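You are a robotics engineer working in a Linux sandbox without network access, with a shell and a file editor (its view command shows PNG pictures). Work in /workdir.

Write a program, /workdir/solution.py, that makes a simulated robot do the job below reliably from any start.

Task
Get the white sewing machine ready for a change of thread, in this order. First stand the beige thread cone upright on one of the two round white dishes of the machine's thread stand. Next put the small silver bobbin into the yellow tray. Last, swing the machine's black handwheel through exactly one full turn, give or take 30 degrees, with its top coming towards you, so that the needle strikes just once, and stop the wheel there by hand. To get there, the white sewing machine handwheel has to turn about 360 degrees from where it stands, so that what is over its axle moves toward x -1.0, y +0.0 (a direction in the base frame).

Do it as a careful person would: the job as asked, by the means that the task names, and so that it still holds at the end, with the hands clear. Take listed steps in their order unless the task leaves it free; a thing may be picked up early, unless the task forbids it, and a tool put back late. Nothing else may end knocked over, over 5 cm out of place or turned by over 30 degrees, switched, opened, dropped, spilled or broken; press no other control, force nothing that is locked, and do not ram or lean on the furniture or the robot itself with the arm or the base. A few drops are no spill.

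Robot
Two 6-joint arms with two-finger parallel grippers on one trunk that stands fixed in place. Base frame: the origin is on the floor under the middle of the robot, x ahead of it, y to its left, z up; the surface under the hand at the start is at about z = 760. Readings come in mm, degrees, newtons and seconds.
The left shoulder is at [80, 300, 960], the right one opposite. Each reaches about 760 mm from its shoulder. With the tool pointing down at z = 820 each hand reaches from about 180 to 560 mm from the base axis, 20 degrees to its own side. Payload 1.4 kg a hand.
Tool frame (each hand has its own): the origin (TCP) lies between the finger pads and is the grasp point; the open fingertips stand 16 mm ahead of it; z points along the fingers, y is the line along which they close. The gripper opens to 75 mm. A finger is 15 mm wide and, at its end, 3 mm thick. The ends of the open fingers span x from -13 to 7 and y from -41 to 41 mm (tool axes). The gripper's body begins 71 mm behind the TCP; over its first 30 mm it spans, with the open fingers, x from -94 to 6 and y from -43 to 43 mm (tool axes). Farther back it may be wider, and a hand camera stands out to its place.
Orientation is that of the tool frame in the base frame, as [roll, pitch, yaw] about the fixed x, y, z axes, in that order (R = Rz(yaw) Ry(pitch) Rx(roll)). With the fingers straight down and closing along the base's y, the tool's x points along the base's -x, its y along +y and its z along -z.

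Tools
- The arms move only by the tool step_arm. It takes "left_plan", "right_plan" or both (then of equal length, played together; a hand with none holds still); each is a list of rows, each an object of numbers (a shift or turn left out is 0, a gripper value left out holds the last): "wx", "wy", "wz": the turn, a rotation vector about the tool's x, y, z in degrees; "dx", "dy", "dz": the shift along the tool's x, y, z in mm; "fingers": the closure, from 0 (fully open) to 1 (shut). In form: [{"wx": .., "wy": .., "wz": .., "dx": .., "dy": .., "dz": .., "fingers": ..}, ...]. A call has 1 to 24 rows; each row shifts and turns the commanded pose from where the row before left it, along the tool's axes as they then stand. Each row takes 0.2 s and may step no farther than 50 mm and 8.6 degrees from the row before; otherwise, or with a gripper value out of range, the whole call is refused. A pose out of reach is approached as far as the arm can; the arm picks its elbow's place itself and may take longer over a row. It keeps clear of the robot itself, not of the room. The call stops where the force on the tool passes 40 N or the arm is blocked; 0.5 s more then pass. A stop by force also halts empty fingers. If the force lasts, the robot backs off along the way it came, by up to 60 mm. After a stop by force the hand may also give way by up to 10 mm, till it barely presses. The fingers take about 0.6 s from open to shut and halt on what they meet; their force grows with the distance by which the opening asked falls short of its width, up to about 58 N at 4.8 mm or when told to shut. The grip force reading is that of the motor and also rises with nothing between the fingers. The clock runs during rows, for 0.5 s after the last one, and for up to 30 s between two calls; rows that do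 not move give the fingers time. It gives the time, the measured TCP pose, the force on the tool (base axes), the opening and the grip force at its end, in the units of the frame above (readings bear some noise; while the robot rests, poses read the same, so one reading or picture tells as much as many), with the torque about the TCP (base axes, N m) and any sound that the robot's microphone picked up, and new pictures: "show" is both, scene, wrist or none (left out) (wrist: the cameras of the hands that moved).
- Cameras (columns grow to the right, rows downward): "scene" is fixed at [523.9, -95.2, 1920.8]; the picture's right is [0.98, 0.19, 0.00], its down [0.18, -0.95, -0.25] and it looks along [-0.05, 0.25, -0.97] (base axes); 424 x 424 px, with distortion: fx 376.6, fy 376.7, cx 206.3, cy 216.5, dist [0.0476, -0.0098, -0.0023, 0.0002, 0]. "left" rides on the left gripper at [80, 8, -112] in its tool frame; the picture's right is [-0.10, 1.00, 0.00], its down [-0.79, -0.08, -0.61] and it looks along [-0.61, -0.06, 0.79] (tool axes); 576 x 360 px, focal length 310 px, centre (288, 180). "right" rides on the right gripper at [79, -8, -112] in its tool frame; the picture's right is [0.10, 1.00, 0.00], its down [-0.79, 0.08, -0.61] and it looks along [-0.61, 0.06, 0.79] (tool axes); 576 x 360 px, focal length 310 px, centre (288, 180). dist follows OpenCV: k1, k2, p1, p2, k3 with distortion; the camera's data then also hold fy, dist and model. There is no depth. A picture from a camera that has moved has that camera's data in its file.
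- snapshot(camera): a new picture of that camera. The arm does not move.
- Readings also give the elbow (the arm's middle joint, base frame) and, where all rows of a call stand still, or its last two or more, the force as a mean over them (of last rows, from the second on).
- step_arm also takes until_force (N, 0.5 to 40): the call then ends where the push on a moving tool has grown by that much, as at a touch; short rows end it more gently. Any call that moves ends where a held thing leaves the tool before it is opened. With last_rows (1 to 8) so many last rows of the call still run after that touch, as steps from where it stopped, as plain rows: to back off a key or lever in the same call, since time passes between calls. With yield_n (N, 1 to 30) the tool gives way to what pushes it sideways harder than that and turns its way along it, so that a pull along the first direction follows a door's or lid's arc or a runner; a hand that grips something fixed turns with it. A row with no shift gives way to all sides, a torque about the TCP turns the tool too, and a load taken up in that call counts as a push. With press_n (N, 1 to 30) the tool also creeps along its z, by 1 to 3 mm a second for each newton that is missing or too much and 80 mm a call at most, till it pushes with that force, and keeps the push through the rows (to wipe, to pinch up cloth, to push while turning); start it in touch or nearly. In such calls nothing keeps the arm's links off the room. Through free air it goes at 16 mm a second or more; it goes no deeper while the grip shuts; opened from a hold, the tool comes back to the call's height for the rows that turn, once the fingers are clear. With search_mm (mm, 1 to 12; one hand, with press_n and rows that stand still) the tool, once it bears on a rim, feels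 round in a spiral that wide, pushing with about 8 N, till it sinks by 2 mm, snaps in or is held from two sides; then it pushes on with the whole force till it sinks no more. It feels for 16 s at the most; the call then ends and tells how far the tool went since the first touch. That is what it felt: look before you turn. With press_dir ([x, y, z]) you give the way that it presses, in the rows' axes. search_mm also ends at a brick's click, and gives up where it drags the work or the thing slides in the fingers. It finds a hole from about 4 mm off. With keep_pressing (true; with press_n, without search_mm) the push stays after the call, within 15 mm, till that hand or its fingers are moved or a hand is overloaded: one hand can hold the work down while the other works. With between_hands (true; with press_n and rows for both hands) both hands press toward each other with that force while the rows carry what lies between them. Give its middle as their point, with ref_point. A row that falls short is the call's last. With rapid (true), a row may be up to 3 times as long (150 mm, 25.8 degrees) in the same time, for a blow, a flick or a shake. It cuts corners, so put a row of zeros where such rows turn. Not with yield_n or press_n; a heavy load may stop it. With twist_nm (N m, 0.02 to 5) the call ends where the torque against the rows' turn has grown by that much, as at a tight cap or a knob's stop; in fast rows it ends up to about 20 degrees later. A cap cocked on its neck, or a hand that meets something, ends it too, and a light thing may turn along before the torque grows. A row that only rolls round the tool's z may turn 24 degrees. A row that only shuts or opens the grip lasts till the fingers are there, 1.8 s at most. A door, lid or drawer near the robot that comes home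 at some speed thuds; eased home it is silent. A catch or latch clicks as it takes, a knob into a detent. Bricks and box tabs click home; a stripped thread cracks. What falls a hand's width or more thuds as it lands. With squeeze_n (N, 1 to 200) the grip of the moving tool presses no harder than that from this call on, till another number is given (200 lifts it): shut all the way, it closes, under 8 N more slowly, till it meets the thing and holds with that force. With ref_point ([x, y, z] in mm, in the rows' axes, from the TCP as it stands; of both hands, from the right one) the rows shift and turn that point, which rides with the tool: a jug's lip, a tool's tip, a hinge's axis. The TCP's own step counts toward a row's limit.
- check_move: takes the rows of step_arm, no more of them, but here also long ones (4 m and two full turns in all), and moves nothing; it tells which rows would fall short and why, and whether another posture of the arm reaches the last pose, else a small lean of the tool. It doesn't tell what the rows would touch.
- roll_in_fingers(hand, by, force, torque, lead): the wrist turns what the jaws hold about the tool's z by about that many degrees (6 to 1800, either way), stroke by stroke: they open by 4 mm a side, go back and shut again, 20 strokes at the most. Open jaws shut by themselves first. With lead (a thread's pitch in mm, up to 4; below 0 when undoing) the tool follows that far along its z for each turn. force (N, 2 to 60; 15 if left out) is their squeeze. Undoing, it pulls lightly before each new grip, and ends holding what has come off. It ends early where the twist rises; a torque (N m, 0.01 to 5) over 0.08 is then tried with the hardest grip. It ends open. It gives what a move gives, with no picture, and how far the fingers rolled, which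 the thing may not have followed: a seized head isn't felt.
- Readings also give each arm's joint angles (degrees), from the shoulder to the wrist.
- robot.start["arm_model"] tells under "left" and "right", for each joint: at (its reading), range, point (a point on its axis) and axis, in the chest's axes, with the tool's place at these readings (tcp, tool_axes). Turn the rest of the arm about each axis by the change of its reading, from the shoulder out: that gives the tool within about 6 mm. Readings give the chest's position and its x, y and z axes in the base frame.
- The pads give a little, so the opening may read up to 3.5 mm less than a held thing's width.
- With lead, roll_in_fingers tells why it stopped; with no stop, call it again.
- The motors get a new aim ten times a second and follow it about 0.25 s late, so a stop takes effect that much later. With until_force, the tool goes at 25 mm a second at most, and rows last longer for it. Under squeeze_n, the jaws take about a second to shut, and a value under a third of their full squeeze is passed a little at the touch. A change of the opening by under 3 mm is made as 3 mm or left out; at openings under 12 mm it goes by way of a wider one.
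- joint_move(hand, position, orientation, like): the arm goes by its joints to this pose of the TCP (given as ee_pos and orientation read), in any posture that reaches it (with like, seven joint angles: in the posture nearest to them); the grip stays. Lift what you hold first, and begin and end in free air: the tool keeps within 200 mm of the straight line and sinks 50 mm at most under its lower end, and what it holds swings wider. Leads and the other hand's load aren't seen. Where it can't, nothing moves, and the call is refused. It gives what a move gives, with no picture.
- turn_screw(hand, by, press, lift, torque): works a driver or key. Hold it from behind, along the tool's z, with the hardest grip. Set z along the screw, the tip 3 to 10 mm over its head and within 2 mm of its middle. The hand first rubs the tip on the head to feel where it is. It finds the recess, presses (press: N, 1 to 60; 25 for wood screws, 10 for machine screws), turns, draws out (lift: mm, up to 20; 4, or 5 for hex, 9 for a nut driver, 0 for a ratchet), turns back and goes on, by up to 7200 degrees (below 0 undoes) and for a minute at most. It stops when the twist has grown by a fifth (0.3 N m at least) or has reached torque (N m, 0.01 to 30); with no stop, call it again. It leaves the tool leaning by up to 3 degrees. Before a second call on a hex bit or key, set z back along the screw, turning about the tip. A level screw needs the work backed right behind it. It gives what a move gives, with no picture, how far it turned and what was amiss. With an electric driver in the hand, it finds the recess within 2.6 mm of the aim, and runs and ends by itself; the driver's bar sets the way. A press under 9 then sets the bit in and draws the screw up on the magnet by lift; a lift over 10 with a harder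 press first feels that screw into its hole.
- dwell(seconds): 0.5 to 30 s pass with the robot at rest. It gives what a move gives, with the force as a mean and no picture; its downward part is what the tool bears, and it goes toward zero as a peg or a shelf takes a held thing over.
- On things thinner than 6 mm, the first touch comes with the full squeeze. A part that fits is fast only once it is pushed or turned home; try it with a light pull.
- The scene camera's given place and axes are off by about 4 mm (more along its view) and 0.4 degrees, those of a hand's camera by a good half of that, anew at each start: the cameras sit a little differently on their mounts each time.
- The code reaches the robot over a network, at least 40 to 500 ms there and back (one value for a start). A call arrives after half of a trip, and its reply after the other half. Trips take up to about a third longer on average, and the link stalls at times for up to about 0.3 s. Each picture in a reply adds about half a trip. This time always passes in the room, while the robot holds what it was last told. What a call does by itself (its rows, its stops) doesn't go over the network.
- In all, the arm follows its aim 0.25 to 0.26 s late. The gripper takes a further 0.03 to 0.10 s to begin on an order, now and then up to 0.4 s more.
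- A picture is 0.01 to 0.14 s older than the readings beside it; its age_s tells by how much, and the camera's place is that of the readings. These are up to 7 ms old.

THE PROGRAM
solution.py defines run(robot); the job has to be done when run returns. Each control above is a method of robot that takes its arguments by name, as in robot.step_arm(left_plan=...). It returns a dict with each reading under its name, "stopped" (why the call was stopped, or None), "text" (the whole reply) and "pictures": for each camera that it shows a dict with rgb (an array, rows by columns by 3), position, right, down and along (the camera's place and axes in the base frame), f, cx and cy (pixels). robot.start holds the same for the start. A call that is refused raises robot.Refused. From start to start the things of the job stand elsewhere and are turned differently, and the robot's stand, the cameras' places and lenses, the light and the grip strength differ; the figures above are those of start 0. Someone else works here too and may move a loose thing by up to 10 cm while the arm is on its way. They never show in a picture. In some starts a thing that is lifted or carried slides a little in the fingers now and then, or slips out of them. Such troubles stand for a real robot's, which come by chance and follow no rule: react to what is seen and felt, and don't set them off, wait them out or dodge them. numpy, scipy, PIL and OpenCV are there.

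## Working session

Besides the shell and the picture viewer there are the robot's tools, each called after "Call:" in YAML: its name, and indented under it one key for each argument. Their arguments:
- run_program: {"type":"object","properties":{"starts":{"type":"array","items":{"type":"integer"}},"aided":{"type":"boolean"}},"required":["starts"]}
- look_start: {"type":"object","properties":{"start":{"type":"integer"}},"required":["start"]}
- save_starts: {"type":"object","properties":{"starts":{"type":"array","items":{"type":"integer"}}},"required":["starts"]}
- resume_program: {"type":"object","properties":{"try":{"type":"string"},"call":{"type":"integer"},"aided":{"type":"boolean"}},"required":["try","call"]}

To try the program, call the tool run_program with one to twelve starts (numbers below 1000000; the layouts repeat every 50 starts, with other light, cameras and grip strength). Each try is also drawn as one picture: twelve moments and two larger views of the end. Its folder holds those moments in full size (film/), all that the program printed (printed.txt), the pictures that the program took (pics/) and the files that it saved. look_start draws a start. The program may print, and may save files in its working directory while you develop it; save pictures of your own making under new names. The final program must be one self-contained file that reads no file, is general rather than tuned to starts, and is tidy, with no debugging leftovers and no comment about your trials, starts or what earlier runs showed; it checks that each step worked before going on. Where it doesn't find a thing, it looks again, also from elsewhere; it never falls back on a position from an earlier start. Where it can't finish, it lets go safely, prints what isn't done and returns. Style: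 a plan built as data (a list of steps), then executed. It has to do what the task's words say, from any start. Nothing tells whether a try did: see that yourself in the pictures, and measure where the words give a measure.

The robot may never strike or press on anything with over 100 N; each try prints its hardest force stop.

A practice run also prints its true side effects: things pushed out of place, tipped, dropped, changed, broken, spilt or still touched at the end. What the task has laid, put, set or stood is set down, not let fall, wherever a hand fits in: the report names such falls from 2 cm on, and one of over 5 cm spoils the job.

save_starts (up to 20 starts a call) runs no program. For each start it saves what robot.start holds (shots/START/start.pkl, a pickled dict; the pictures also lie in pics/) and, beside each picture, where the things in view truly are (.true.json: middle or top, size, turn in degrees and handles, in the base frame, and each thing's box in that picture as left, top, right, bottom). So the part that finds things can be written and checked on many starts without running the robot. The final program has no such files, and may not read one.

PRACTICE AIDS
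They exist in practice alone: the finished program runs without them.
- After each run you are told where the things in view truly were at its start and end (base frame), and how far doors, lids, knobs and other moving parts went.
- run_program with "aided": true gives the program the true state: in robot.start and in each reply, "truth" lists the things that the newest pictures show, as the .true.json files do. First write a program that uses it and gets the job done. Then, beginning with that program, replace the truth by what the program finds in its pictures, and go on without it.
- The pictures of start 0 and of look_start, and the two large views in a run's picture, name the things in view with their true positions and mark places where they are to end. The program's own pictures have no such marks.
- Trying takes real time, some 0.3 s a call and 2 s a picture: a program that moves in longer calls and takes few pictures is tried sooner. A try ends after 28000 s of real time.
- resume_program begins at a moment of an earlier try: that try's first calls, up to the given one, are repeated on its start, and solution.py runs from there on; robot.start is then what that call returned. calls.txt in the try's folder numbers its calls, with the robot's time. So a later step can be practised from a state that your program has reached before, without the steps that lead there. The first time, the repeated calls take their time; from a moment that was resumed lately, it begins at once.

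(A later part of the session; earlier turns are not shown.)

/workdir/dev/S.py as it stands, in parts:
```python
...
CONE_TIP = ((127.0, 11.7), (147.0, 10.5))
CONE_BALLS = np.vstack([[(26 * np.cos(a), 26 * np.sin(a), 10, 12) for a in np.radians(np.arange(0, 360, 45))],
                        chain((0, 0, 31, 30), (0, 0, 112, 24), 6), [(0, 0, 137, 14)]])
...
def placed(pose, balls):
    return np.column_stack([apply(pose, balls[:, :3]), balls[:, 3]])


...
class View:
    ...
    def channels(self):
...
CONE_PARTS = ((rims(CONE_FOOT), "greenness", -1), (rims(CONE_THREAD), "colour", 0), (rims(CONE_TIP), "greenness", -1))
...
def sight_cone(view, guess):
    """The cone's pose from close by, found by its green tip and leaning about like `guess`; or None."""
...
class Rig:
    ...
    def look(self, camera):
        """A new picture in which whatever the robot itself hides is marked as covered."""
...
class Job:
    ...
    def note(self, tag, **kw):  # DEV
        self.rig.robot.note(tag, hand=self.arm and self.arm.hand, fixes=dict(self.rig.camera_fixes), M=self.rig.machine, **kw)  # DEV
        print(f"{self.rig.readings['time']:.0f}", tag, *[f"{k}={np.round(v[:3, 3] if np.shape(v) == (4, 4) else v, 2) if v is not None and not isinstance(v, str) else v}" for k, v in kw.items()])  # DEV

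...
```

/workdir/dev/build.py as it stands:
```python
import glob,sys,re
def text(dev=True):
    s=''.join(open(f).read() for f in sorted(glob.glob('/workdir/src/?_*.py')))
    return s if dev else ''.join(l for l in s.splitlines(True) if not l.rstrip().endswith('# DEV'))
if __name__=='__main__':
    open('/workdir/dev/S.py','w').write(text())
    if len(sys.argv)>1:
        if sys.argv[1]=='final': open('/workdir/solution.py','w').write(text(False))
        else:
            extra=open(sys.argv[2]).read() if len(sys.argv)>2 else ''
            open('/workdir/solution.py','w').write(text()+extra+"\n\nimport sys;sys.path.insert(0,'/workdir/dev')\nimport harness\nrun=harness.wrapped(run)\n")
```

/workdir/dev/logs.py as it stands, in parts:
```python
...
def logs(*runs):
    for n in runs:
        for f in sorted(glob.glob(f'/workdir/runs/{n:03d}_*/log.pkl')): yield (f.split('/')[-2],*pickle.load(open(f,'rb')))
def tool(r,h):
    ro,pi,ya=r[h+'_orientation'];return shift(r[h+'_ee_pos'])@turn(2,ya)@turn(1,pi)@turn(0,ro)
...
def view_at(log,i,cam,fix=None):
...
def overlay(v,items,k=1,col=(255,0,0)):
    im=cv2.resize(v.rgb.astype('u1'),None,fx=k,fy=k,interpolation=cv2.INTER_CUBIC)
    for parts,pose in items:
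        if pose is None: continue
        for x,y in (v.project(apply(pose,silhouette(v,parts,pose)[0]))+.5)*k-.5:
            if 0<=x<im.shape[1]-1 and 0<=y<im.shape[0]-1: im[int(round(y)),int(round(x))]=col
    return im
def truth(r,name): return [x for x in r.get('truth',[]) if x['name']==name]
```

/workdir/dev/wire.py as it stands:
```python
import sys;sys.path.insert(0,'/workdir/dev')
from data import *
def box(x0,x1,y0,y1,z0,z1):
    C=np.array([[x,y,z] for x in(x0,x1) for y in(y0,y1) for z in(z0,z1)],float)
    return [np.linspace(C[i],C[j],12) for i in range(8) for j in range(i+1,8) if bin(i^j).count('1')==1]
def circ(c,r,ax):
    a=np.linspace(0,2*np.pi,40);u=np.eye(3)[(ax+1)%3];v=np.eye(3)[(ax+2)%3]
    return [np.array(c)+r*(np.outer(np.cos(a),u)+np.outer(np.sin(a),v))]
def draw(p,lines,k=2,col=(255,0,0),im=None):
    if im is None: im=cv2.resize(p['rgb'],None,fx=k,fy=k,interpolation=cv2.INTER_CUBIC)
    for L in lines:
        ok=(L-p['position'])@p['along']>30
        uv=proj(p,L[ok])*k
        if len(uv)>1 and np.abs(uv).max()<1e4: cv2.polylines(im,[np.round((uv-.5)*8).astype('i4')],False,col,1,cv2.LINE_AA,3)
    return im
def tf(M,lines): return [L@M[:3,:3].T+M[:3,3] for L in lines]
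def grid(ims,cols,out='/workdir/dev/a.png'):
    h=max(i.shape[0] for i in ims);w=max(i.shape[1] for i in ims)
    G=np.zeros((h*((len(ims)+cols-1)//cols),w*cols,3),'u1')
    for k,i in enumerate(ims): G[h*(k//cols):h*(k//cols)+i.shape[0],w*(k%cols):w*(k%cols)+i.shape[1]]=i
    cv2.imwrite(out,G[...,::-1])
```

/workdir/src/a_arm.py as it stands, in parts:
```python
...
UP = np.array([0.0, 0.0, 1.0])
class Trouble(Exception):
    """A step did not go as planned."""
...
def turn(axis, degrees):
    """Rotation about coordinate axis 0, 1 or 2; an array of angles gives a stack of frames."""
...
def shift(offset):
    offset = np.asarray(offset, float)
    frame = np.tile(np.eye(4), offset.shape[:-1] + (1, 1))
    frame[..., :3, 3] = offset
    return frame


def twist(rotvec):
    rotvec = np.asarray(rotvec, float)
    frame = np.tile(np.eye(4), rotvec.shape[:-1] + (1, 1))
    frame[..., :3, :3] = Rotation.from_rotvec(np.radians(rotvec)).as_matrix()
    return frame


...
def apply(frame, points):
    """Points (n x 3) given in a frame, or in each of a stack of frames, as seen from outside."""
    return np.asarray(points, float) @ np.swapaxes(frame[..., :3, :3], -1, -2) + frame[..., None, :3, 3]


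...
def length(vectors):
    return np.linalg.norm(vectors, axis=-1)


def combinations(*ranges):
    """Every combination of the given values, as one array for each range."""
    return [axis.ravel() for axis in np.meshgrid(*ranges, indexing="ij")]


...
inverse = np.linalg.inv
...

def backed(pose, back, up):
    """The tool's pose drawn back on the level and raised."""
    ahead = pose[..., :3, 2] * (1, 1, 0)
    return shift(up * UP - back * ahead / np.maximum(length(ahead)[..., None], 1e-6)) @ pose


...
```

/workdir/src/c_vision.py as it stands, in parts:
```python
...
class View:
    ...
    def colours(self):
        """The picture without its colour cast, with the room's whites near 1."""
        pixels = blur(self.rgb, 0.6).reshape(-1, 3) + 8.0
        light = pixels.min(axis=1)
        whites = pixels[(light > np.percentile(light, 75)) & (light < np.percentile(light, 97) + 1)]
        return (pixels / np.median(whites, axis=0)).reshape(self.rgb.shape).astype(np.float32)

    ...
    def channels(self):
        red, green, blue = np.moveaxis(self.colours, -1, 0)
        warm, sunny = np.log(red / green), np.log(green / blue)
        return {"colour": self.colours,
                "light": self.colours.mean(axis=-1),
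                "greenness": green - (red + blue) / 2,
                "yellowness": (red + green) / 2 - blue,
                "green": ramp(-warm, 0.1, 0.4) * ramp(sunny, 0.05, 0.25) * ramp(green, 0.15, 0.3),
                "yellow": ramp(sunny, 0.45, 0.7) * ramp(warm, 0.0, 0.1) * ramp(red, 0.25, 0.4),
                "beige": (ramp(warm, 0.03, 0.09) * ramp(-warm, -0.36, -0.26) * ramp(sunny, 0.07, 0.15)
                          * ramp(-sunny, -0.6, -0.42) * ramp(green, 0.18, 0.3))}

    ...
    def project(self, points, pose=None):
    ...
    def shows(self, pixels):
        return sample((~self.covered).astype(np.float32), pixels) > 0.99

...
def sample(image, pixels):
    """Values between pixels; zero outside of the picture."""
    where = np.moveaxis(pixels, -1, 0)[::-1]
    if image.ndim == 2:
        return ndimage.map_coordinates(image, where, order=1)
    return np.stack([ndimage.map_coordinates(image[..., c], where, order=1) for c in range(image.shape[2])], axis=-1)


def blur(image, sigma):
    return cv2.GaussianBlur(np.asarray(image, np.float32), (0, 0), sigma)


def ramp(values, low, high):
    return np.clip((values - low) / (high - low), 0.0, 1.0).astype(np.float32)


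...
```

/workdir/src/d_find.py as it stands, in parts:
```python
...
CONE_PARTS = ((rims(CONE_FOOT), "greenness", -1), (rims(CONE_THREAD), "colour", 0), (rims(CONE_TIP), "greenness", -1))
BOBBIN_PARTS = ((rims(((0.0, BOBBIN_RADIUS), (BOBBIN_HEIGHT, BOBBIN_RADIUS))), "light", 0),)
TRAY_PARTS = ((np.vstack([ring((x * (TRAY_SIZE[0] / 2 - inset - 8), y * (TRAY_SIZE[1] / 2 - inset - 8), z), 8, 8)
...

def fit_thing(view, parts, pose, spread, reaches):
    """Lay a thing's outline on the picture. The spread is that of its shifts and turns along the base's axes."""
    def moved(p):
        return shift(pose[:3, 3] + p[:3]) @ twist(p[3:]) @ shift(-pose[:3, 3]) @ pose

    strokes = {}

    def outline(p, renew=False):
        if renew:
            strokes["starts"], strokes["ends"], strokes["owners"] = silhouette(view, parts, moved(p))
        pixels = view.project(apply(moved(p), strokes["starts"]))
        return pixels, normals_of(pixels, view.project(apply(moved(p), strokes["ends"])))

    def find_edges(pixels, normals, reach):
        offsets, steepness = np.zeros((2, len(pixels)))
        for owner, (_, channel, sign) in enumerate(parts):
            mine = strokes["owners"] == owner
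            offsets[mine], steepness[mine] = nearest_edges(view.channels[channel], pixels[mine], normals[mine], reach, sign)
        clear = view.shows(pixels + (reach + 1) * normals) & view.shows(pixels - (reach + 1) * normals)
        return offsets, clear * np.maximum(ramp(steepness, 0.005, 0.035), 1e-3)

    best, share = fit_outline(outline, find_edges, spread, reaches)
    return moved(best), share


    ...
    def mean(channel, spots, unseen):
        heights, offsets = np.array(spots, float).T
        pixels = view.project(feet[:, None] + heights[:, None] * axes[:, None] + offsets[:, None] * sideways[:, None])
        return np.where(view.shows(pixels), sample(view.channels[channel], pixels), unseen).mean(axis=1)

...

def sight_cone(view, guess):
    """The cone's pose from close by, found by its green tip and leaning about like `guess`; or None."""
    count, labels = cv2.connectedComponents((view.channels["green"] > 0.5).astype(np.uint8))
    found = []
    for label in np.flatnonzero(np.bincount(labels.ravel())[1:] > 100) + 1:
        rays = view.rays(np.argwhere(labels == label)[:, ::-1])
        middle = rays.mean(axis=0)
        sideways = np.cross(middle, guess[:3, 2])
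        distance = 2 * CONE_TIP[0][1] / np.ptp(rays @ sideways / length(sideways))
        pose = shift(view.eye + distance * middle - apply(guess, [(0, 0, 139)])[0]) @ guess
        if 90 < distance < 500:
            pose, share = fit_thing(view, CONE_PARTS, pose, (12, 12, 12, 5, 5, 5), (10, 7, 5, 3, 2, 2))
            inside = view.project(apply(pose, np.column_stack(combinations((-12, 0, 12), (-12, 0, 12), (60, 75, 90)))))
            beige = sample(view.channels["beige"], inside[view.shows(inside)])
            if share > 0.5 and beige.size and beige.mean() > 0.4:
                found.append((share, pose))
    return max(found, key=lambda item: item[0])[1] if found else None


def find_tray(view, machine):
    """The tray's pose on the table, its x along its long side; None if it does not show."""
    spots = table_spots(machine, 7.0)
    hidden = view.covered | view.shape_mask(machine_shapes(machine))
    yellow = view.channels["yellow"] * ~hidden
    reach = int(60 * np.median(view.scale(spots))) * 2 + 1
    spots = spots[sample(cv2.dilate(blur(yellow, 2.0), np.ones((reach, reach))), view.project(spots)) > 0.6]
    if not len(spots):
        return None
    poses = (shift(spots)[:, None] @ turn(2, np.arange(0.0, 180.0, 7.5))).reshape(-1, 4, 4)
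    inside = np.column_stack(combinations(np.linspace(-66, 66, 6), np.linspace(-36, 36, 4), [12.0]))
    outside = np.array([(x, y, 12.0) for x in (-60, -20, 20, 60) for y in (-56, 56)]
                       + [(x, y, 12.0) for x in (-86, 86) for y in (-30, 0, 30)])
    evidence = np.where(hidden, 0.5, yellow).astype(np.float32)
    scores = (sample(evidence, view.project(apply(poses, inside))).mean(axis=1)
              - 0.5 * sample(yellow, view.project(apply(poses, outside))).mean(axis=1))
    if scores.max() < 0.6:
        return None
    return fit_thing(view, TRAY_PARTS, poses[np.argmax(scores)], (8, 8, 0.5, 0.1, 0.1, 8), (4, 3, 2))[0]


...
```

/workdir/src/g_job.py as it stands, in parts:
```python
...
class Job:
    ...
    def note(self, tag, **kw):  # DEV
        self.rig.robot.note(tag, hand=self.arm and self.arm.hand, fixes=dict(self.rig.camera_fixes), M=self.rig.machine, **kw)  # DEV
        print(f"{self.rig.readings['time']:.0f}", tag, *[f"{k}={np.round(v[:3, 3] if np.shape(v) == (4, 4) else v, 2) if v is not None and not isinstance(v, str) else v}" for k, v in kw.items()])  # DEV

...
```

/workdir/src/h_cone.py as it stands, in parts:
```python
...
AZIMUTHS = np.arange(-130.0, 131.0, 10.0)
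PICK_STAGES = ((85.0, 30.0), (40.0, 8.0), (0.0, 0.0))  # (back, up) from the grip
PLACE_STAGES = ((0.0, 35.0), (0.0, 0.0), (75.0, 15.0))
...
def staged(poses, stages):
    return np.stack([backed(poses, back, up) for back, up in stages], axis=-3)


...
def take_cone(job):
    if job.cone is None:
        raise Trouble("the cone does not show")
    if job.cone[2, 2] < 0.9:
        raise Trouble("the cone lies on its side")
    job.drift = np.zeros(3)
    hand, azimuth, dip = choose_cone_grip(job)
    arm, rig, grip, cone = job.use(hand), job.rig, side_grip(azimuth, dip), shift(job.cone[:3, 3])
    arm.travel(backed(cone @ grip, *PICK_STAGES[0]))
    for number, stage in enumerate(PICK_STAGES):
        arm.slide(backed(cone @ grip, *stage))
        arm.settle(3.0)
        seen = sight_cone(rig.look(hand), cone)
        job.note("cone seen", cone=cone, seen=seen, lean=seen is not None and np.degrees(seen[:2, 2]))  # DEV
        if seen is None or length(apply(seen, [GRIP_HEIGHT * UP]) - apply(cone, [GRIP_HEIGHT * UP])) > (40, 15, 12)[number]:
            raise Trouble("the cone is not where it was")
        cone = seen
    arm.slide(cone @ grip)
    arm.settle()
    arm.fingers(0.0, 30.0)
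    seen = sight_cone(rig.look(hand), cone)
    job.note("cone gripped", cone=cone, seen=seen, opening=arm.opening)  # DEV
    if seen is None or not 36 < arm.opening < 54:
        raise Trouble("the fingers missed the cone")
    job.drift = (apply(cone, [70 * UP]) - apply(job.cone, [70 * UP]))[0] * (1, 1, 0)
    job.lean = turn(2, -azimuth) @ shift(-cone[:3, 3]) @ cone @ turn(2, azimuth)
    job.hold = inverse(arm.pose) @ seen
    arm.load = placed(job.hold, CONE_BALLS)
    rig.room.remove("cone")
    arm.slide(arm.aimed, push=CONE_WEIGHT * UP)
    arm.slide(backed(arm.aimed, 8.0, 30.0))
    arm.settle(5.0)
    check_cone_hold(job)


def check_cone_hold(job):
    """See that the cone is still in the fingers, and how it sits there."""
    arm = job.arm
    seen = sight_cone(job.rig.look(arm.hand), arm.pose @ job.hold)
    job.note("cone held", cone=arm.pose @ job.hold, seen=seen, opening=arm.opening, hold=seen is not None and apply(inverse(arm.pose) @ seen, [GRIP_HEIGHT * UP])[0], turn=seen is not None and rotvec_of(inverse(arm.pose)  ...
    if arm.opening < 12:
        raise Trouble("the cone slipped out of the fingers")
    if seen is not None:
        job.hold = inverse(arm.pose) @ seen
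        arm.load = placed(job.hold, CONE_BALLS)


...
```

```bash
cd /workdir && python - <<'E'
p='/workdir/src/g_job.py';s=open(p).read()
a=s.index('        print(f"{self.rig.readings');b=s.index('\n',a)+1
s=s[:a]+s[b:];open(p,'w').write(s)
E
cat >> dev/logs.py <<'E'
def show(v):
    if v is None or isinstance(v,(str,bool,np.bool_)): return str(v)
    if np.shape(v)==(4,4): v=v[:3,3]
    v=np.asarray(v,float)
    return ('%.2f'%v if abs(v)<2 else '%.1f'%v) if v.ndim==0 else '['+' '.join(show(x) for x in v)+']'
def story(log,notes,only=None):
    for i,tag,kw in notes:
        if only and not any(tag.startswith(o) for o in only): continue
        print(i,'%.0fs'%log[i][2].get('time',-1),tag,*[f'{k}={show(v)}' for k,v in kw.items() if k not in('hand','fixes','M')])
if __name__=='__main__':
    for name,log,notes in logs(*[int(a) for a in sys.argv[1:] if a.isdigit()]):
        print('==',name);story(log,notes,[a for a in sys.argv[1:] if not a.isdigit()])
E
cat > dev/t_cone.py <<'E'
from logs import *
ims=[]
for name,log,notes in logs(*map(int,sys.argv[1:])):
    for i,tag,kw in notes:
        if tag not in('cone seen','cone gripped','cone held'): continue
        v,r=view_at(log,i,kw['hand']);T=tool(r,kw['hand'])
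        c=sight_cone(v,kw['cone'])
        if c is None: print(tag,None)
        else:
            p=apply(c,[(0,0,110)])
            print(tag,p[0],'in tool',apply(inverse(T),p)[0],'axis',np.degrees(c[:2,2]),[x['centre'] for x in truth(r,'thread cone')][:1])
        im=overlay(v,[(CONE_PARTS,c)],1)
        ims.append(np.hstack([im[:300,160:420],(np.dstack([v.channels['beige'],v.channels['green'],v.covered*.4])*255).astype('u1')[:300,160:420]]))
grid(ims[:12],3)
E
python dev/build.py; cd dev; python t_cone.py 13
```

```text
cone seen [620.4  99.4 875. ] in tool [ 14.3   1.3 102. ] axis [-8.3  5. ] [[620.0, 99.0, 853.0]]
cone seen [631.  100.5 877.4] in tool [-2.8  7.6 46.4] axis [ 2.7 -0.8] [[620.0, 99.0, 853.0]]
cone seen [627.1 100.6 882. ] in tool [-5.1 -0.6 -8.3] axis [ 3.6 -0.8] [[620.0, 99.0, 853.0]]
cone gripped None
cone seen [623.6  98.1 875. ] in tool [ 14.4   1.5 104.8] axis [-2.3  1. ] [[620.0, 99.0, 853.0]]
cone seen [626.   99.4 876.9] in tool [-3.8  2.8 39.2] axis [ 3.9 -1.2] [[620.0, 99.0, 853.0]]
cone seen [626.1 103.4 880.6] in tool [-2.7  4.2 -5. ] axis [ 4.2 -1.2] [[620.0, 99.0, 853.0]]
cone gripped [625.6 102.7 881. ] in tool [ 0.7  0.6 -3.1] axis [ 4.6 -1.2] [[620.0, 99.0, 854.0]]
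cone held [618.7 105.2 910.4] in tool [-0.3 -0.3 -2.6] axis [ 5.  -1.2] [[612.0, 103.0, 881.0]]
cone held None
```

View /workdir/dev/a.png

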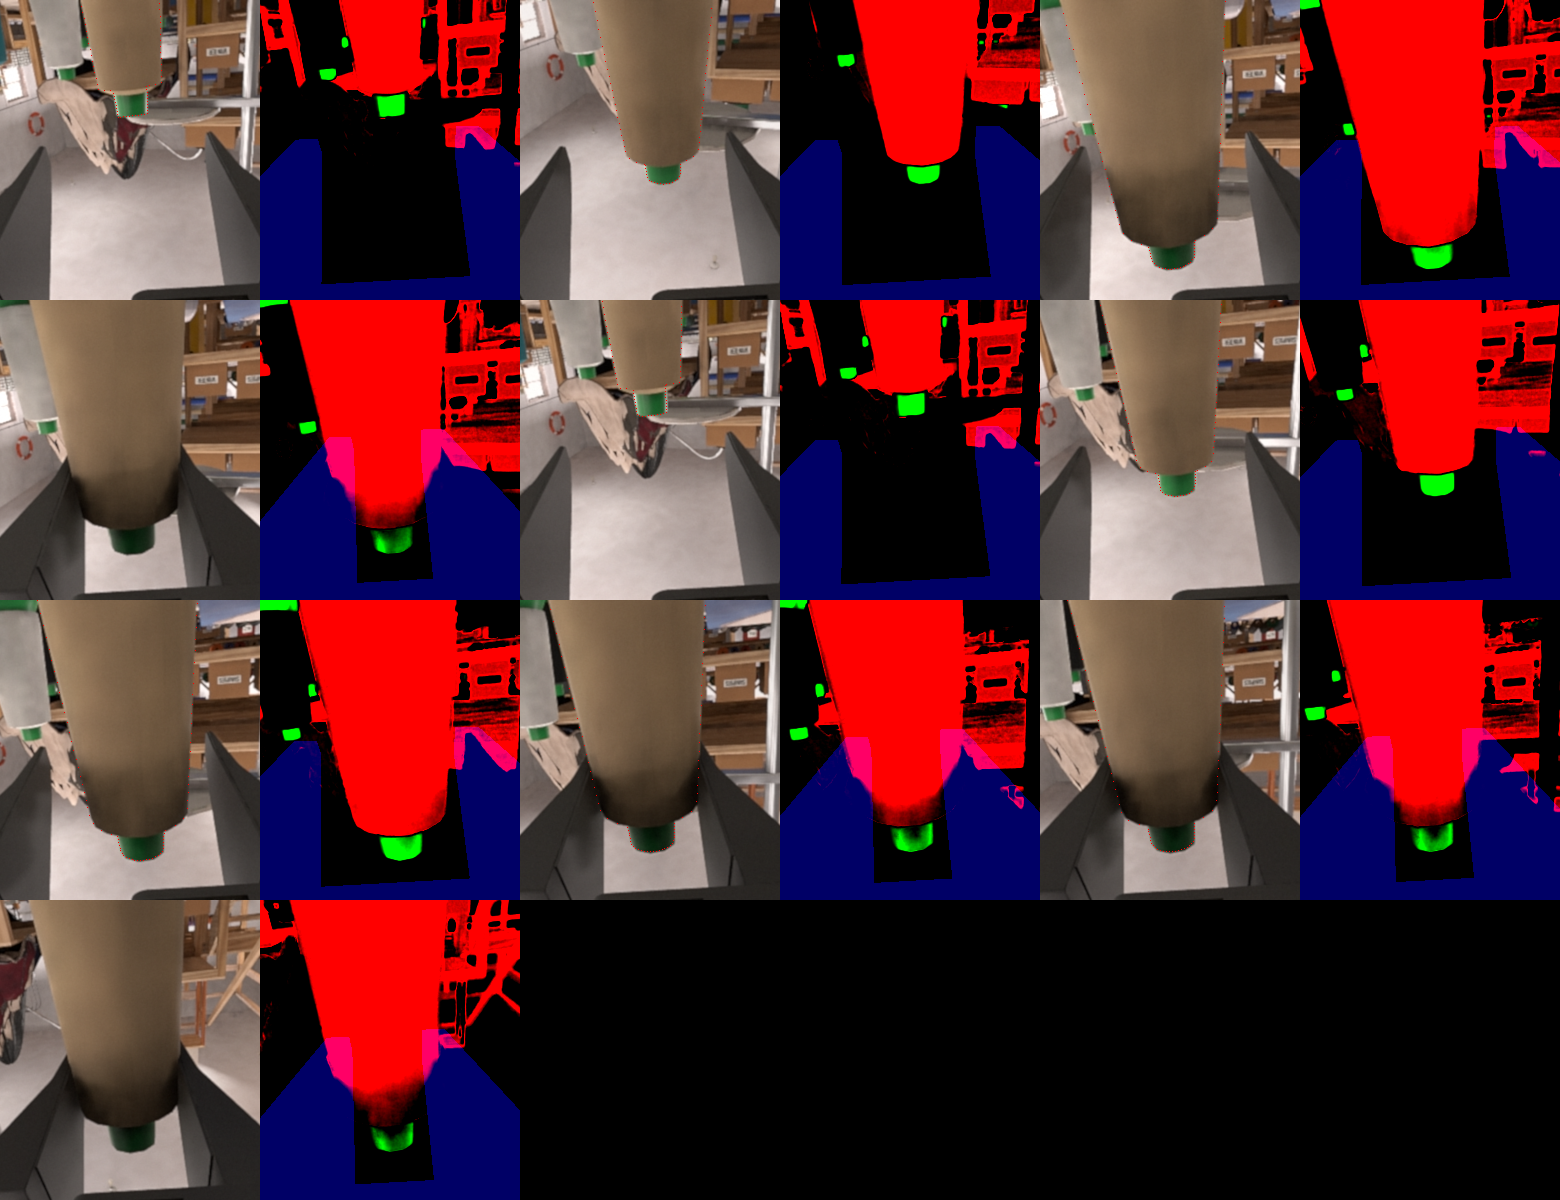

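```bash
cd /workdir && python - <<'E'
p='/workdir/src/a_arm.py';s=open(p).read()
s=s.replace('''def backed(pose, back, up):
    """The tool's pose drawn back on the level and raised."""''','''def backed(pose, back, up, nod=0.0):
    """The tool's pose drawn back on the level, raised, and dipped farther."""''')
s=s.replace("1e-6)) @ pose\n","1e-6)) @ pose @ turn(1, nod)\n")
open(p,'w').write(s)
p='/workdir/src/c_vision.py';s=open(p).read()
s=s.replace('''                "light": self.colours.mean(axis=-1),
''','''                "hue": np.dstack([warm, sunny]),
                "light": self.colours.mean(axis=-1),
''')
s=s.replace('"green": ramp(-warm, 0.1, 0.4) * ramp(sunny, 0.05, 0.25) * ramp(green, 0.15, 0.3),','"green": ramp(-warm, 0.1, 0.4) * ramp(sunny, 0.05, 0.25) * ramp(green, 0.15, 0.3),\n                "deep green": ramp(-warm, 0.1, 0.3) * ramp(sunny, 0.0, 0.15) * ramp(green, 0.07, 0.12),')
open(p,'w').write(s)
p='/workdir/src/d_find.py';s=open(p).read()
a=s.index('def sight_cone');b=s.index('def find_tray')
s=s[:a]+'''def sight_cone(view, guess, leaning):
    """The cone's pose from close by, found by its green tip and within about `leaning` degrees of the guess; or None."""
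    starts, found = [guess], []
    labels = cv2.connectedComponents((view.channels["deep green"] > 0.5).astype(np.uint8))[1]
    for label in np.flatnonzero(np.bincount(labels.ravel())[1:] > 150) + 1:
        rays = view.rays(np.argwhere(labels == label)[:, ::-1])
        middle = rays.mean(axis=0)
        sideways = np.cross(middle, guess[:3, 2])
        distance = 2 * CONE_TIP[0][1] / np.ptp(rays @ sideways / length(sideways))
        if 90 < distance < 420:
            starts.append(shift(view.eye + distance * middle - apply(guess, [(0, 0, 139)])[0]) @ guess)
    for pose in starts:
        inside = view.project(apply(pose, np.column_stack(combinations((-12, 0, 12), (-12, 0, 12), (70, 85, 100)))))
        inside = inside[view.shows(inside)]
        if len(inside) < 6 or sample(view.channels["beige"], inside).mean() < 0.4:
            continue
        hue = np.median(sample(view.channels["hue"], inside), axis=0)
        view.channels["thread"] = ramp(-length(blur(view.channels["hue"], 0.8) - hue), -0.14, -0.04)
        pose = fit_thing(view, CONE_PATCHES, pose, (12, 12, 12, *[leaning] * 3), (12, 8, 5), 120.0)[0]
        pose, share = fit_thing(view, CONE_PARTS, pose, (4, 4, 4, *[leaning / 2] * 3), (3, 2, 2), 120.0)
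        tip = view.project(apply(pose, [(0, 0, 141)]))
        if share > 0.55 and sample(view.channels["deep green"], tip)[0] > 0.2:
            found.append((share, pose))
    return max(found, key=lambda item: item[0])[1] if found else None


'''+s[b:]
s=s.replace('BOBBIN_PARTS =','CONE_PATCHES = tuple((part[0], channel, -1) for part, channel in zip(CONE_PARTS, ("deep green", "thread", "deep green")))\nBOBBIN_PARTS =')
s=s.replace('''def fit_thing(view, parts, pose, spread, reaches):
    """Lay a thing's outline on the picture. The spread is that of its shifts and turns along the base's axes."""
    def moved(p):
        return shift(pose[:3, 3] + p[:3]) @ twist(p[3:]) @ shift(-pose[:3, 3]) @ pose

    strokes = {}
''','''def fit_thing(view, parts, pose, spread, reaches, pivot_height=0.0):
    """Lay a thing's outline on the picture. The spread is that of its shifts and turns along the base's axes."""
    pivot, strokes = apply(pose, [pivot_height * UP])[0], {}

    def moved(p):
        return shift(pivot + p[:3]) @ twist(p[3:]) @ shift(-pivot) @ pose
''')
open(p,'w').write(s)
p='/workdir/src/h_cone.py';s=open(p).read()
s=s.replace("PICK_STAGES = ((85.0, 30.0), (40.0, 8.0), (0.0, 0.0))  # (back, up) from the grip","PICK_STAGES = ((95.0, 35.0, 20.0), (45.0, 6.0, 4.0), (0.0, 0.0))  # (back, up, nod) from the grip")
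s=s.replace("[backed(poses, back, up) for back, up in stages]","[backed(poses, *stage) for stage in stages]")
s=s.replace('''    for number, stage in enumerate(PICK_STAGES):''','''    for stage, leaning, tolerance in zip(PICK_STAGES, (2.0, 4.0, 2.0), (45.0, 18.0, 14.0)):''')
s=s.replace("seen = sight_cone(rig.look(hand), cone)\n        job.note(\"cone seen\", ","seen = sight_cone(rig.look(hand), cone, leaning)\n        job.note(\"cone seen\", leaning=leaning, ")
s=s.replace("> (40, 15, 12)[number]:","> tolerance:")
s=s.replace("seen = sight_cone(rig.look(hand), cone)\n","seen = sight_cone(rig.look(hand), cone, 2.0)\n")
s=s.replace("arm.pose @ job.hold)\n    job.note(\"cone held\"","arm.pose @ job.hold, 6.0)\n    job.note(\"cone held\"")
s=s.replace('''    if seen is None or not 36 < arm.opening < 54:
        raise Trouble("the fingers missed the cone")''','''    if not 36 < arm.opening < 54:
        raise Trouble("the fingers missed the cone")''')
s=s.replace("job.hold = inverse(arm.pose) @ seen\n    arm.load = placed(job.hold, CONE_BALLS)\n    rig.room","job.hold = inverse(arm.pose) @ (cone if seen is None else seen)\n    arm.load = placed(job.hold, CONE_BALLS)\n    rig.room")
open(p,'w').write(s)
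E
sed -i 's/c=sight_cone(v,kw\[.cone.\])/c=sight_cone(v,kw["cone"],kw.get("leaning",4))/; s/v.channels\[.beige.\],v.channels\[.green.\]/v.channels.get("thread",v.channels["beige"]),v.channels["deep green"]/' dev/t_cone.py
python dev/build.py dev; cd dev; time python t_cone.py 13
```

```text
cone seen [621.6  98.9 874.8] in tool [ 14.1   1.3 103.3] axis [ 8.7 -3.5] [[620.0, 99.0, 853.0]]
cone seen None
cone seen None
cone gripped [628.5 100.  883.6] in tool [-1.9 -0.2 -2.1] axis [ 4.8 -1.2] [[620.0, 99.0, 854.0]]
cone seen [622.1  98.4 874.8] in tool [ 15.1   1.3 103.4] axis [ 9.6 -4.1] [[620.0, 99.0, 853.0]]
cone seen [625.9  99.4 877. ] in tool [-3.8  2.8 39.1] axis [ 4.3 -1.3] [[620.0, 99.0, 853.0]]
cone seen None
cone gripped [626.9 102.3 882.2] in tool [-0.9  0.4 -2.2] axis [ 6.  -1.7] [[620.0, 99.0, 854.0]]
cone held [620.1 104.9 911.5] in tool [-1.8 -0.4 -1.7] axis [ 6.2 -1.5] [[612.0, 103.0, 881.0]]
cone held [ 754.6  268.7 1112.4] in tool [-1.5 -0.1 -1. ] axis [-3.9 -0.5] [[751.0, 265.0, 1083.0]]
real	0m1.200s
user	0m1.306s
sys	0m0.072s
```

Call:
run_program:
  starts: [0,8]
  aided: true

```text
start 0: the program ran to its end; ended at 200 s after 153 calls; force stops 0; side effects: none; picture: runs/014_start0/film.png
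truly, at the start (base frame, mm): thread cone middle [620.0, 99.0, 853.0], turned -20.0 degrees; white sewing machine thread stand top [765.0, 180.0, 966.0], turned -90.0 degrees; bobbin middle [325.0, 120.0, 785.0], turned 125.0 degrees; finished tray top [356.0, 254.0, 783.0], turned 63.0 degrees; white sewing machine handwheel middle [535.0, 351.0, 1005.0], turned to -0.0 degrees (shut 0.0, open 360.0); parts tray middle [356.0, 254.0, 789.0], turned 63.0 degrees; notepad middle [420.0, -340.0, 764.0], turned 100.0 degrees; white sewing machine stitch dial middle [465.0, 435.0, 930.0], turned to 90.0 degrees (shut 0.0, open 180.0); white sewing machine reverse lever middle [457.0, 448.0, 855.0], turned to 0.0 degrees (shut 0.0, open 30.0); oil can middle [500.0, -200.0, 853.0], turned 130.0 degrees; thread cone middle [380.0, -70.0, 845.0], turned 177.0 degrees; seam tape roll middle [550.0, -80.0, 766.0], turned 90.0 degrees; thread cone middle [680.0, -220.0, 833.0], turned -179.0 degrees; tape measure middle [700.0, -390.0, 793.0], turned 120.0 degrees; thread cone middle [700.0, -100.0, 833.0], turned 27.0 degrees; cardboard core middle [560.0, -580.0, 660.0], turned 90.0 degrees
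truly, at the end (base frame, mm): thread cone middle [768.0, 263.0, 1039.0], turned 0.0 degrees; white sewing machine thread stand top [765.0, 180.0, 966.0], turned -90.0 degrees; bobbin middle [349.0, 250.0, 789.0], turned 155.0 degrees; finished tray top [356.0, 251.0, 783.0], turned 63.0 degrees; white sewing machine handwheel middle [535.0, 351.0, 1005.0], turned to 359.8 degrees (shut 0.0, open 360.0); white sewing machine stitch dial middle [465.0, 435.0, 930.0], turned to 90.0 degrees (shut 0.0, open 180.0); white sewing machine reverse lever middle [457.0, 448.0, 855.0], turned to 0.0 degrees (shut 0.0, open 30.0); notepad middle [420.0, -340.0, 764.0], turned 100.0 degrees; parts tray middle [356.0, 251.0, 789.0], turned 63.0 degrees; oil can middle [500.0, -200.0, 853.0], turned 130.0 degrees; thread cone middle [380.0, -70.0, 845.0], turned 177.0 degrees
truly, parts that move: white sewing machine handwheel turns from 0 (shut) to 360 (open) degrees: -0 at the start, -0 to 359.8 on the way, 359.8 at the end; white sewing machine stitch dial turns from 0 (shut) to 180 (open) degrees: 90 at the start, 90 to 90 on the way, 90 at the end; white sewing machine reverse lever turns from 0 (shut) to 30 (open) degrees: 0 at the start, 0 to 0 on the way, 0 at the end
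stand the thread cone on a dish: the cone is not where it was
stand the thread cone on a dish: the cone is not where it was
Done.

start 8: the program ran to its end; ended at 116 s after 81 calls; force stops 0; side effects: none; picture: runs/014_start8/film.png
truly, at the start (base frame, mm): thread cone middle [636.0, -85.0, 853.0], turned -117.0 degrees; white sewing machine thread stand top [739.0, -343.0, 966.0], turned -135.0 degrees; bobbin middle [542.0, -103.0, 785.0], turned -1.0 degrees; finished tray top [630.0, 168.0, 783.0], turned -152.0 degrees; white sewing machine handwheel middle [697.0, -60.0, 1005.0], turned to -0.0 degrees (shut 0.0, open 360.0); thread cone middle [290.0, -247.0, 845.0], turned 132.0 degrees; seam tape roll middle [403.0, -375.0, 766.0], turned 45.0 degrees; oil can middle [283.0, -425.0, 853.0], turned 85.0 degrees; thread cone middle [495.0, -495.0, 833.0], turned -18.0 degrees; cross screwdriver middle [569.0, -449.0, 772.0], turned 135.0 degrees; thread cone middle [396.0, -566.0, 833.0], turned 136.0 degrees; parts tray middle [630.0, 168.0, 789.0], turned -152.0 degrees; white sewing machine table power switch middle [456.0, 67.0, 685.0], turned to 0.0 degrees (shut 0.0, open 90.0); notepad middle [127.0, -467.0, 764.0], turned 55.0 degrees; thread cone middle [615.0, -615.0, 845.0], turned 172.0 degrees; white sewing machine reverse lever middle [711.0, 64.0, 855.0], turned to 0.0 degrees (shut 0.0, open 30.0)
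truly, at the end (base frame, mm): thread cone middle [688.0, -398.0, 1039.0], turned -152.0 degrees; white sewing machine thread stand top [739.0, -343.0, 966.0], turned -135.0 degrees; bobbin middle [542.0, -103.0, 785.0], turned -1.0 degrees; finished tray top [630.0, 168.0, 783.0], turned -152.0 degrees; white sewing machine handwheel middle [697.0, -60.0, 1005.0], turned to -0.0 degrees (shut 0.0, open 360.0); thread cone middle [290.0, -247.0, 845.0], turned 132.0 degrees; oil can middle [283.0, -425.0, 853.0], turned 85.0 degrees; seam tape roll middle [403.0, -375.0, 766.0], turned 45.0 degrees; notepad middle [127.0, -467.0, 764.0], turned 55.0 degrees; thread cone middle [396.0, -566.0, 833.0], turned 136.0 degrees; thread cone middle [495.0, -495.0, 833.0], turned -18.0 degrees; cross screwdriver middle [569.0, -449.0, 772.0], turned 135.0 degrees; tape measure middle [290.0, -700.0, 793.0], turned 75.0 degrees
truly, parts that move: white sewing machine handwheel turns from 0 (shut) to 360 (open) degrees: -0 at the start, -0 to -0 on the way, -0 at the end; white sewing machine table power switch turns from 0 (shut) to 90 (open) degrees: 0 at the start, 0 to 0 on the way, 0 at the end; white sewing machine reverse lever turns from 0 (shut) to 30 (open) degrees: 0 at the start, 0 to 0 on the way, 0 at the end; white sewing machine stitch dial turns from 0 (shut) to 180 (open) degrees: 90 at the start, 90 to 90 on the way, 90 at the end; white sewing machine bobbin cover slides from 0 (shut) to 70 (open) mm: 0 at the start, 0 to 0 on the way, 0 at the end
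put the bobbin into the tray: the bobbin is not where it seemed to be
put the bobbin into the tray: the bobbin is not where it seemed to be
put the bobbin into the tray: the bobbin is not where it seemed to be
Not done: put the bobbin into the tray; turn the handwheel once
```

```bash
cd /workdir/dev; python logs.py 14; python t_cone.py 14 >/dev/null
```

```text
== 014_start0
1 -1s stock cone=[610.6 101.3 780.0] tray=[344.0 253.6 780.0] bobbin=[313.7 120.5 780.0]
6 -1s stock cone=[610.4 101.3 780.0] tray=[344.1 254.0 780.0] bobbin=[313.6 121.0 780.0]
6 -1s cone grip best=1.07 which=left az=-20.0 dip=16.0
10 -1s cone seen leaning=2.0 cone=[610.4 101.3 780.0] seen=[613.0 100.3 769.0] lean=[-0.32 1.23]
13 -1s cone seen leaning=4.0 cone=[613.0 100.3 769.0] seen=[619.9 104.2 767.8] lean=[3.3 -1.00]
15 -1s cone seen leaning=2.0 cone=[619.9 104.2 767.8] seen=None lean=False
20 -1s stock cone=[610.3 101.3 780.0] tray=[344.1 254.1 780.0] bobbin=[314.1 121.0 780.0]
20 -1s cone grip best=1.07 which=left az=-20.0 dip=16.0
24 -1s cone seen leaning=2.0 cone=[610.3 101.3 780.0] seen=[613.2 100.7 768.7] lean=[0.06 0.97]
28 -1s cone seen leaning=4.0 cone=[613.2 100.7 768.7] seen=[618.6 104.5 767.7] lean=[3.6 -1.20]
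31 -1s cone seen leaning=2.0 cone=[618.6 104.5 767.7] seen=None lean=False
36 -1s stock cone=[610.4 101.3 780.0] tray=[344.0 254.0 780.0] bobbin=[313.6 121.0 780.0]
36 -1s cone grip best=1.07 which=left az=-20.0 dip=16.0
40 -1s cone seen leaning=2.0 cone=[610.4 101.3 780.0] seen=[612.6 100.8 768.9] lean=[1.49 0.42]
44 -1s cone seen leaning=4.0 cone=[612.6 100.8 768.9] seen=[618.7 104.1 768.8] lean=[3.9 -1.11]
47 -1s cone seen leaning=2.0 cone=[618.7 104.1 768.8] seen=[620.3 105.0 772.1] lean=[3.9 -0.91]
51 -1s cone gripped cone=[620.3 105.0 772.1] seen=[618.7 105.3 773.7] opening=42.4
55 -1s cone held cone=[612.9 107.7 805.7] seen=[612.6 108.0 804.6] opening=42.4 hold=[-0.52 -0.07 -3.0] turn=[-0.53 -0.35 -0.07]
55 -1s placing place=[757.4 269.3 1072.5] ease=0.42 tilt=[-5.0 0.51] drift=[14.6 2.6 -0.00]
58 -1s cone held cone=[763.1 267.0 999.9] seen=[761.0 267.4 1005.6] opening=42.4 hold=[-7.5 -0.68 1.24] turn=[0.84 4.0 0.74]
65 96s cone down miss=[3.8 -2.6 -4.0] opening=42.4
70 -1s stock cone=[758.5 265.7 966.0] tray=[344.0 254.0 780.0] bobbin=[313.6 121.0 780.0]
70 -1s bobbin grip best=0.70 which=left az=-40.0 dip=80.0
74 -1s mount offset=None
76 -1s bobbin seen guess=[313.6 121.0 780.0] seen=[319.1 127.5 780.0] scores=[0.85 0.21]
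82 -1s bobbin seen guess=[319.1 127.5 780.0] seen=[322.6 127.0 780.0] scores=[0.86 0.29]
90 126s table touched=True miss=[1.67 -0.58 -2.1]
91 -1s bobbin seen guess=[322.6 127.0 780.0] seen=[324.1 126.5 780.0] scores=[0.85]
93 130s bobbin gripped opening=24.6
95 -1s bobbin lifted opening=24.6
97 -1s tray seen tray=[344.0 254.0 780.0] seen=[347.4 255.1 777.8] share=0.92 opening=24.6
104 142s tray floor touched=True height=-2.5
109 -1s bobbin seen guess=[347.4 255.1 783.0] seen=[342.4 250.6 783.0] scores=[0.89]
109 -1s crank score=0.68 which=left az=60.0 dip=20.0
112 -1s wheel wheel=[524.0 337.0 1005.0] seen=[539.4 344.4 995.7] mark=179.0 turned=0.00 true=[-0.00] nail=[49.3 51.9 -75.8]
116 -1s wheel wheel=[539.4 344.4 995.7] seen=[542.6 344.2 998.4] mark=178.0 turned=-1.00 true=[-0.00] nail=[33.6 262.2 -20.1]
119 -1s wheel wheel=[542.6 344.2 998.4] seen=[541.4 347.6 999.9] mark=178.0 turned=-1.00 true=[-0.00] nail=[40.0 256.5 -2.5]
121 -1s wheel wheel=[541.4 347.6 999.9] seen=[540.3 348.0 999.9] mark=207.0 turned=28.0 true=[28.2] nail=[39.8 284.0 -2.3]
123 -1s wheel wheel=[540.3 348.0 999.9] seen=[538.7 348.2 998.9] mark=239.0 turned=60.0 true=[61.4] nail=[39.6 316.6 -2.6]
125 -1s wheel wheel=[538.7 348.2 998.9] seen=[538.5 347.5 997.2] mark=269.0 turned=90.0 true=[92.7] nail=[39.1 347.5 -1.99]
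127 -1s wheel wheel=[538.5 347.5 997.2] seen=[538.6 346.2 995.3] mark=297.0 turned=118.0 true=[122.2] nail=[37.9 16.9 -1.24]
129 -1s wheel wheel=[538.6 346.2 995.3] seen=[540.0 346.0 995.1] mark=333.0 turned=154.0 true=[162.6] nail=[35.5 60.0 -1.16]
131 -1s wheel wheel=[540.0 346.0 995.1] seen=[540.7 345.2 994.5] mark=None turned=154.0 true=[187.9] nail=[35.2 88.0 -0.24]
133 -1s wheel wheel=[540.7 345.2 994.5] seen=[535.8 340.9 993.8] mark=None turned=154.0 true=[212.6] nail=[29.6 118.4 3.7]
135 -1s wheel wheel=[535.8 340.9 993.8] seen=[535.7 338.7 993.6] mark=None turned=154.0 true=[233.4] nail=[30.9 146.0 5.8]
137 -1s wheel wheel=[535.7 338.7 993.6] seen=None mark=None turned=154.0 true=[257.3] nail=[34.0 175.1 5.5]
139 -1s wheel wheel=[535.7 338.7 993.6] seen=[544.5 346.5 998.2] mark=96.0 turned=277.0 true=[280.3] nail=[40.0 186.1 -1.84]
141 -1s wheel wheel=[544.5 346.5 998.2] seen=[543.1 346.5 999.5] mark=147.0 turned=328.0 true=[330.8] nail=[40.8 236.5 -1.04]
143 -1s wheel wheel=[543.1 346.5 999.5] seen=[541.6 347.9 1000.0] mark=172.0 turned=353.0 true=[354.3] nail=[41.5 259.8 -2.5]
145 -1s wheel wheel=[541.6 347.9 1000.0] seen=[541.4 348.1 1000.4] mark=173.0 turned=354.0 true=[354.6] nail=[41.6 259.8 -2.4]
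147 -1s wheel wheel=[541.4 348.1 1000.4] seen=[541.4 347.8 1000.3] mark=178.0 turned=359.0 true=[359.4] nail=[41.3 264.3 -2.2]
152 -1s wheel wheel=[541.4 347.8 1000.3] seen=[540.4 343.8 996.4] mark=179.0 turned=360.0 true=[359.8] nail=[30.2 50.6 -66.4]
== 014_start8
1 -1s stock cone=[640.9 -83.3 780.0] tray=[631.4 168.5 780.0] bobbin=[547.6 -101.5 780.0]
5 -1s stock cone=[640.9 -83.2 780.0] tray=[631.4 168.9 780.0] bobbin=[547.2 -101.3 780.0]
5 -1s cone grip best=1.24 which=right az=20.0 dip=20.0
9 -1s cone seen leaning=2.0 cone=[640.9 -83.2 780.0] seen=[637.4 -87.8 782.8] lean=[0.67 0.41]
11 -1s cone seen leaning=4.0 cone=[637.4 -87.8 782.8] seen=[638.1 -85.5 783.4] lean=[0.66 0.21]
16 -1s cone seen leaning=2.0 cone=[638.1 -85.5 783.4] seen=[635.2 -81.6 784.6] lean=[1.51 0.18]
20 -1s cone gripped cone=[635.2 -81.6 784.6] seen=[635.0 -82.0 786.4] opening=42.8
27 -1s cone held cone=[626.0 -84.8 816.3] seen=[625.9 -84.5 809.8] opening=41.7 hold=[2.8 -0.24 -2.2] turn=[-0.14 -1.63 0.06]
27 -1s placing place=[686.4 -398.1 1075.7] ease=0.70 tilt=[1.39 -0.60] drift=[-3.8 1.83 0.00]
30 -1s cone held cone=[680.9 -396.2 1003.7] seen=[676.0 -395.9 1005.8] opening=41.2 hold=[-0.64 0.83 2.8] turn=[0.44 5.7 -0.81]
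35 47s cone down miss=[5.9 -0.01 5.8] opening=41.2
40 -1s stock cone=[694.5 -395.4 966.1] tray=[631.4 169.0 780.0] bobbin=[547.7 -101.3 780.0]
40 -1s bobbin grip best=0.54 which=left az=-40.0 dip=50.0
47 -1s mount offset=[3.1 2.2 -0.00]
53 -1s bobbin seen guess=[547.7 -101.3 780.0] seen=[541.7 -92.8 780.0] scores=[0.45 0.26]
58 -1s stock cone=[694.3 -395.1 966.1] tray=[631.5 169.0 780.0] bobbin=[547.2 -101.8 780.0]
58 -1s bobbin grip best=0.54 which=left az=-40.0 dip=50.0
62 -1s mount offset=[0.21 -0.12 -0.00]
64 -1s bobbin seen guess=[547.2 -101.8 780.0] seen=[576.2 -66.8 780.0] scores=[0.26 0.25]
69 -1s stock cone=[694.2 -395.1 966.1] tray=[631.4 169.0 780.0] bobbin=[547.7 -101.3 780.0]
69 -1s bobbin grip best=0.54 which=left az=-40.0 dip=50.0
73 -1s mount offset=[-0.22 0.00 -0.00]
76 -1s bobbin seen guess=[547.7 -101.3 780.0] seen=[568.7 -75.3 780.0] scores=[0.26 0.24]
81 -1s stock cone=[694.3 -394.9 966.1] tray=[631.4 169.0 780.0] bobbin=[547.7 -101.3 780.0]
```

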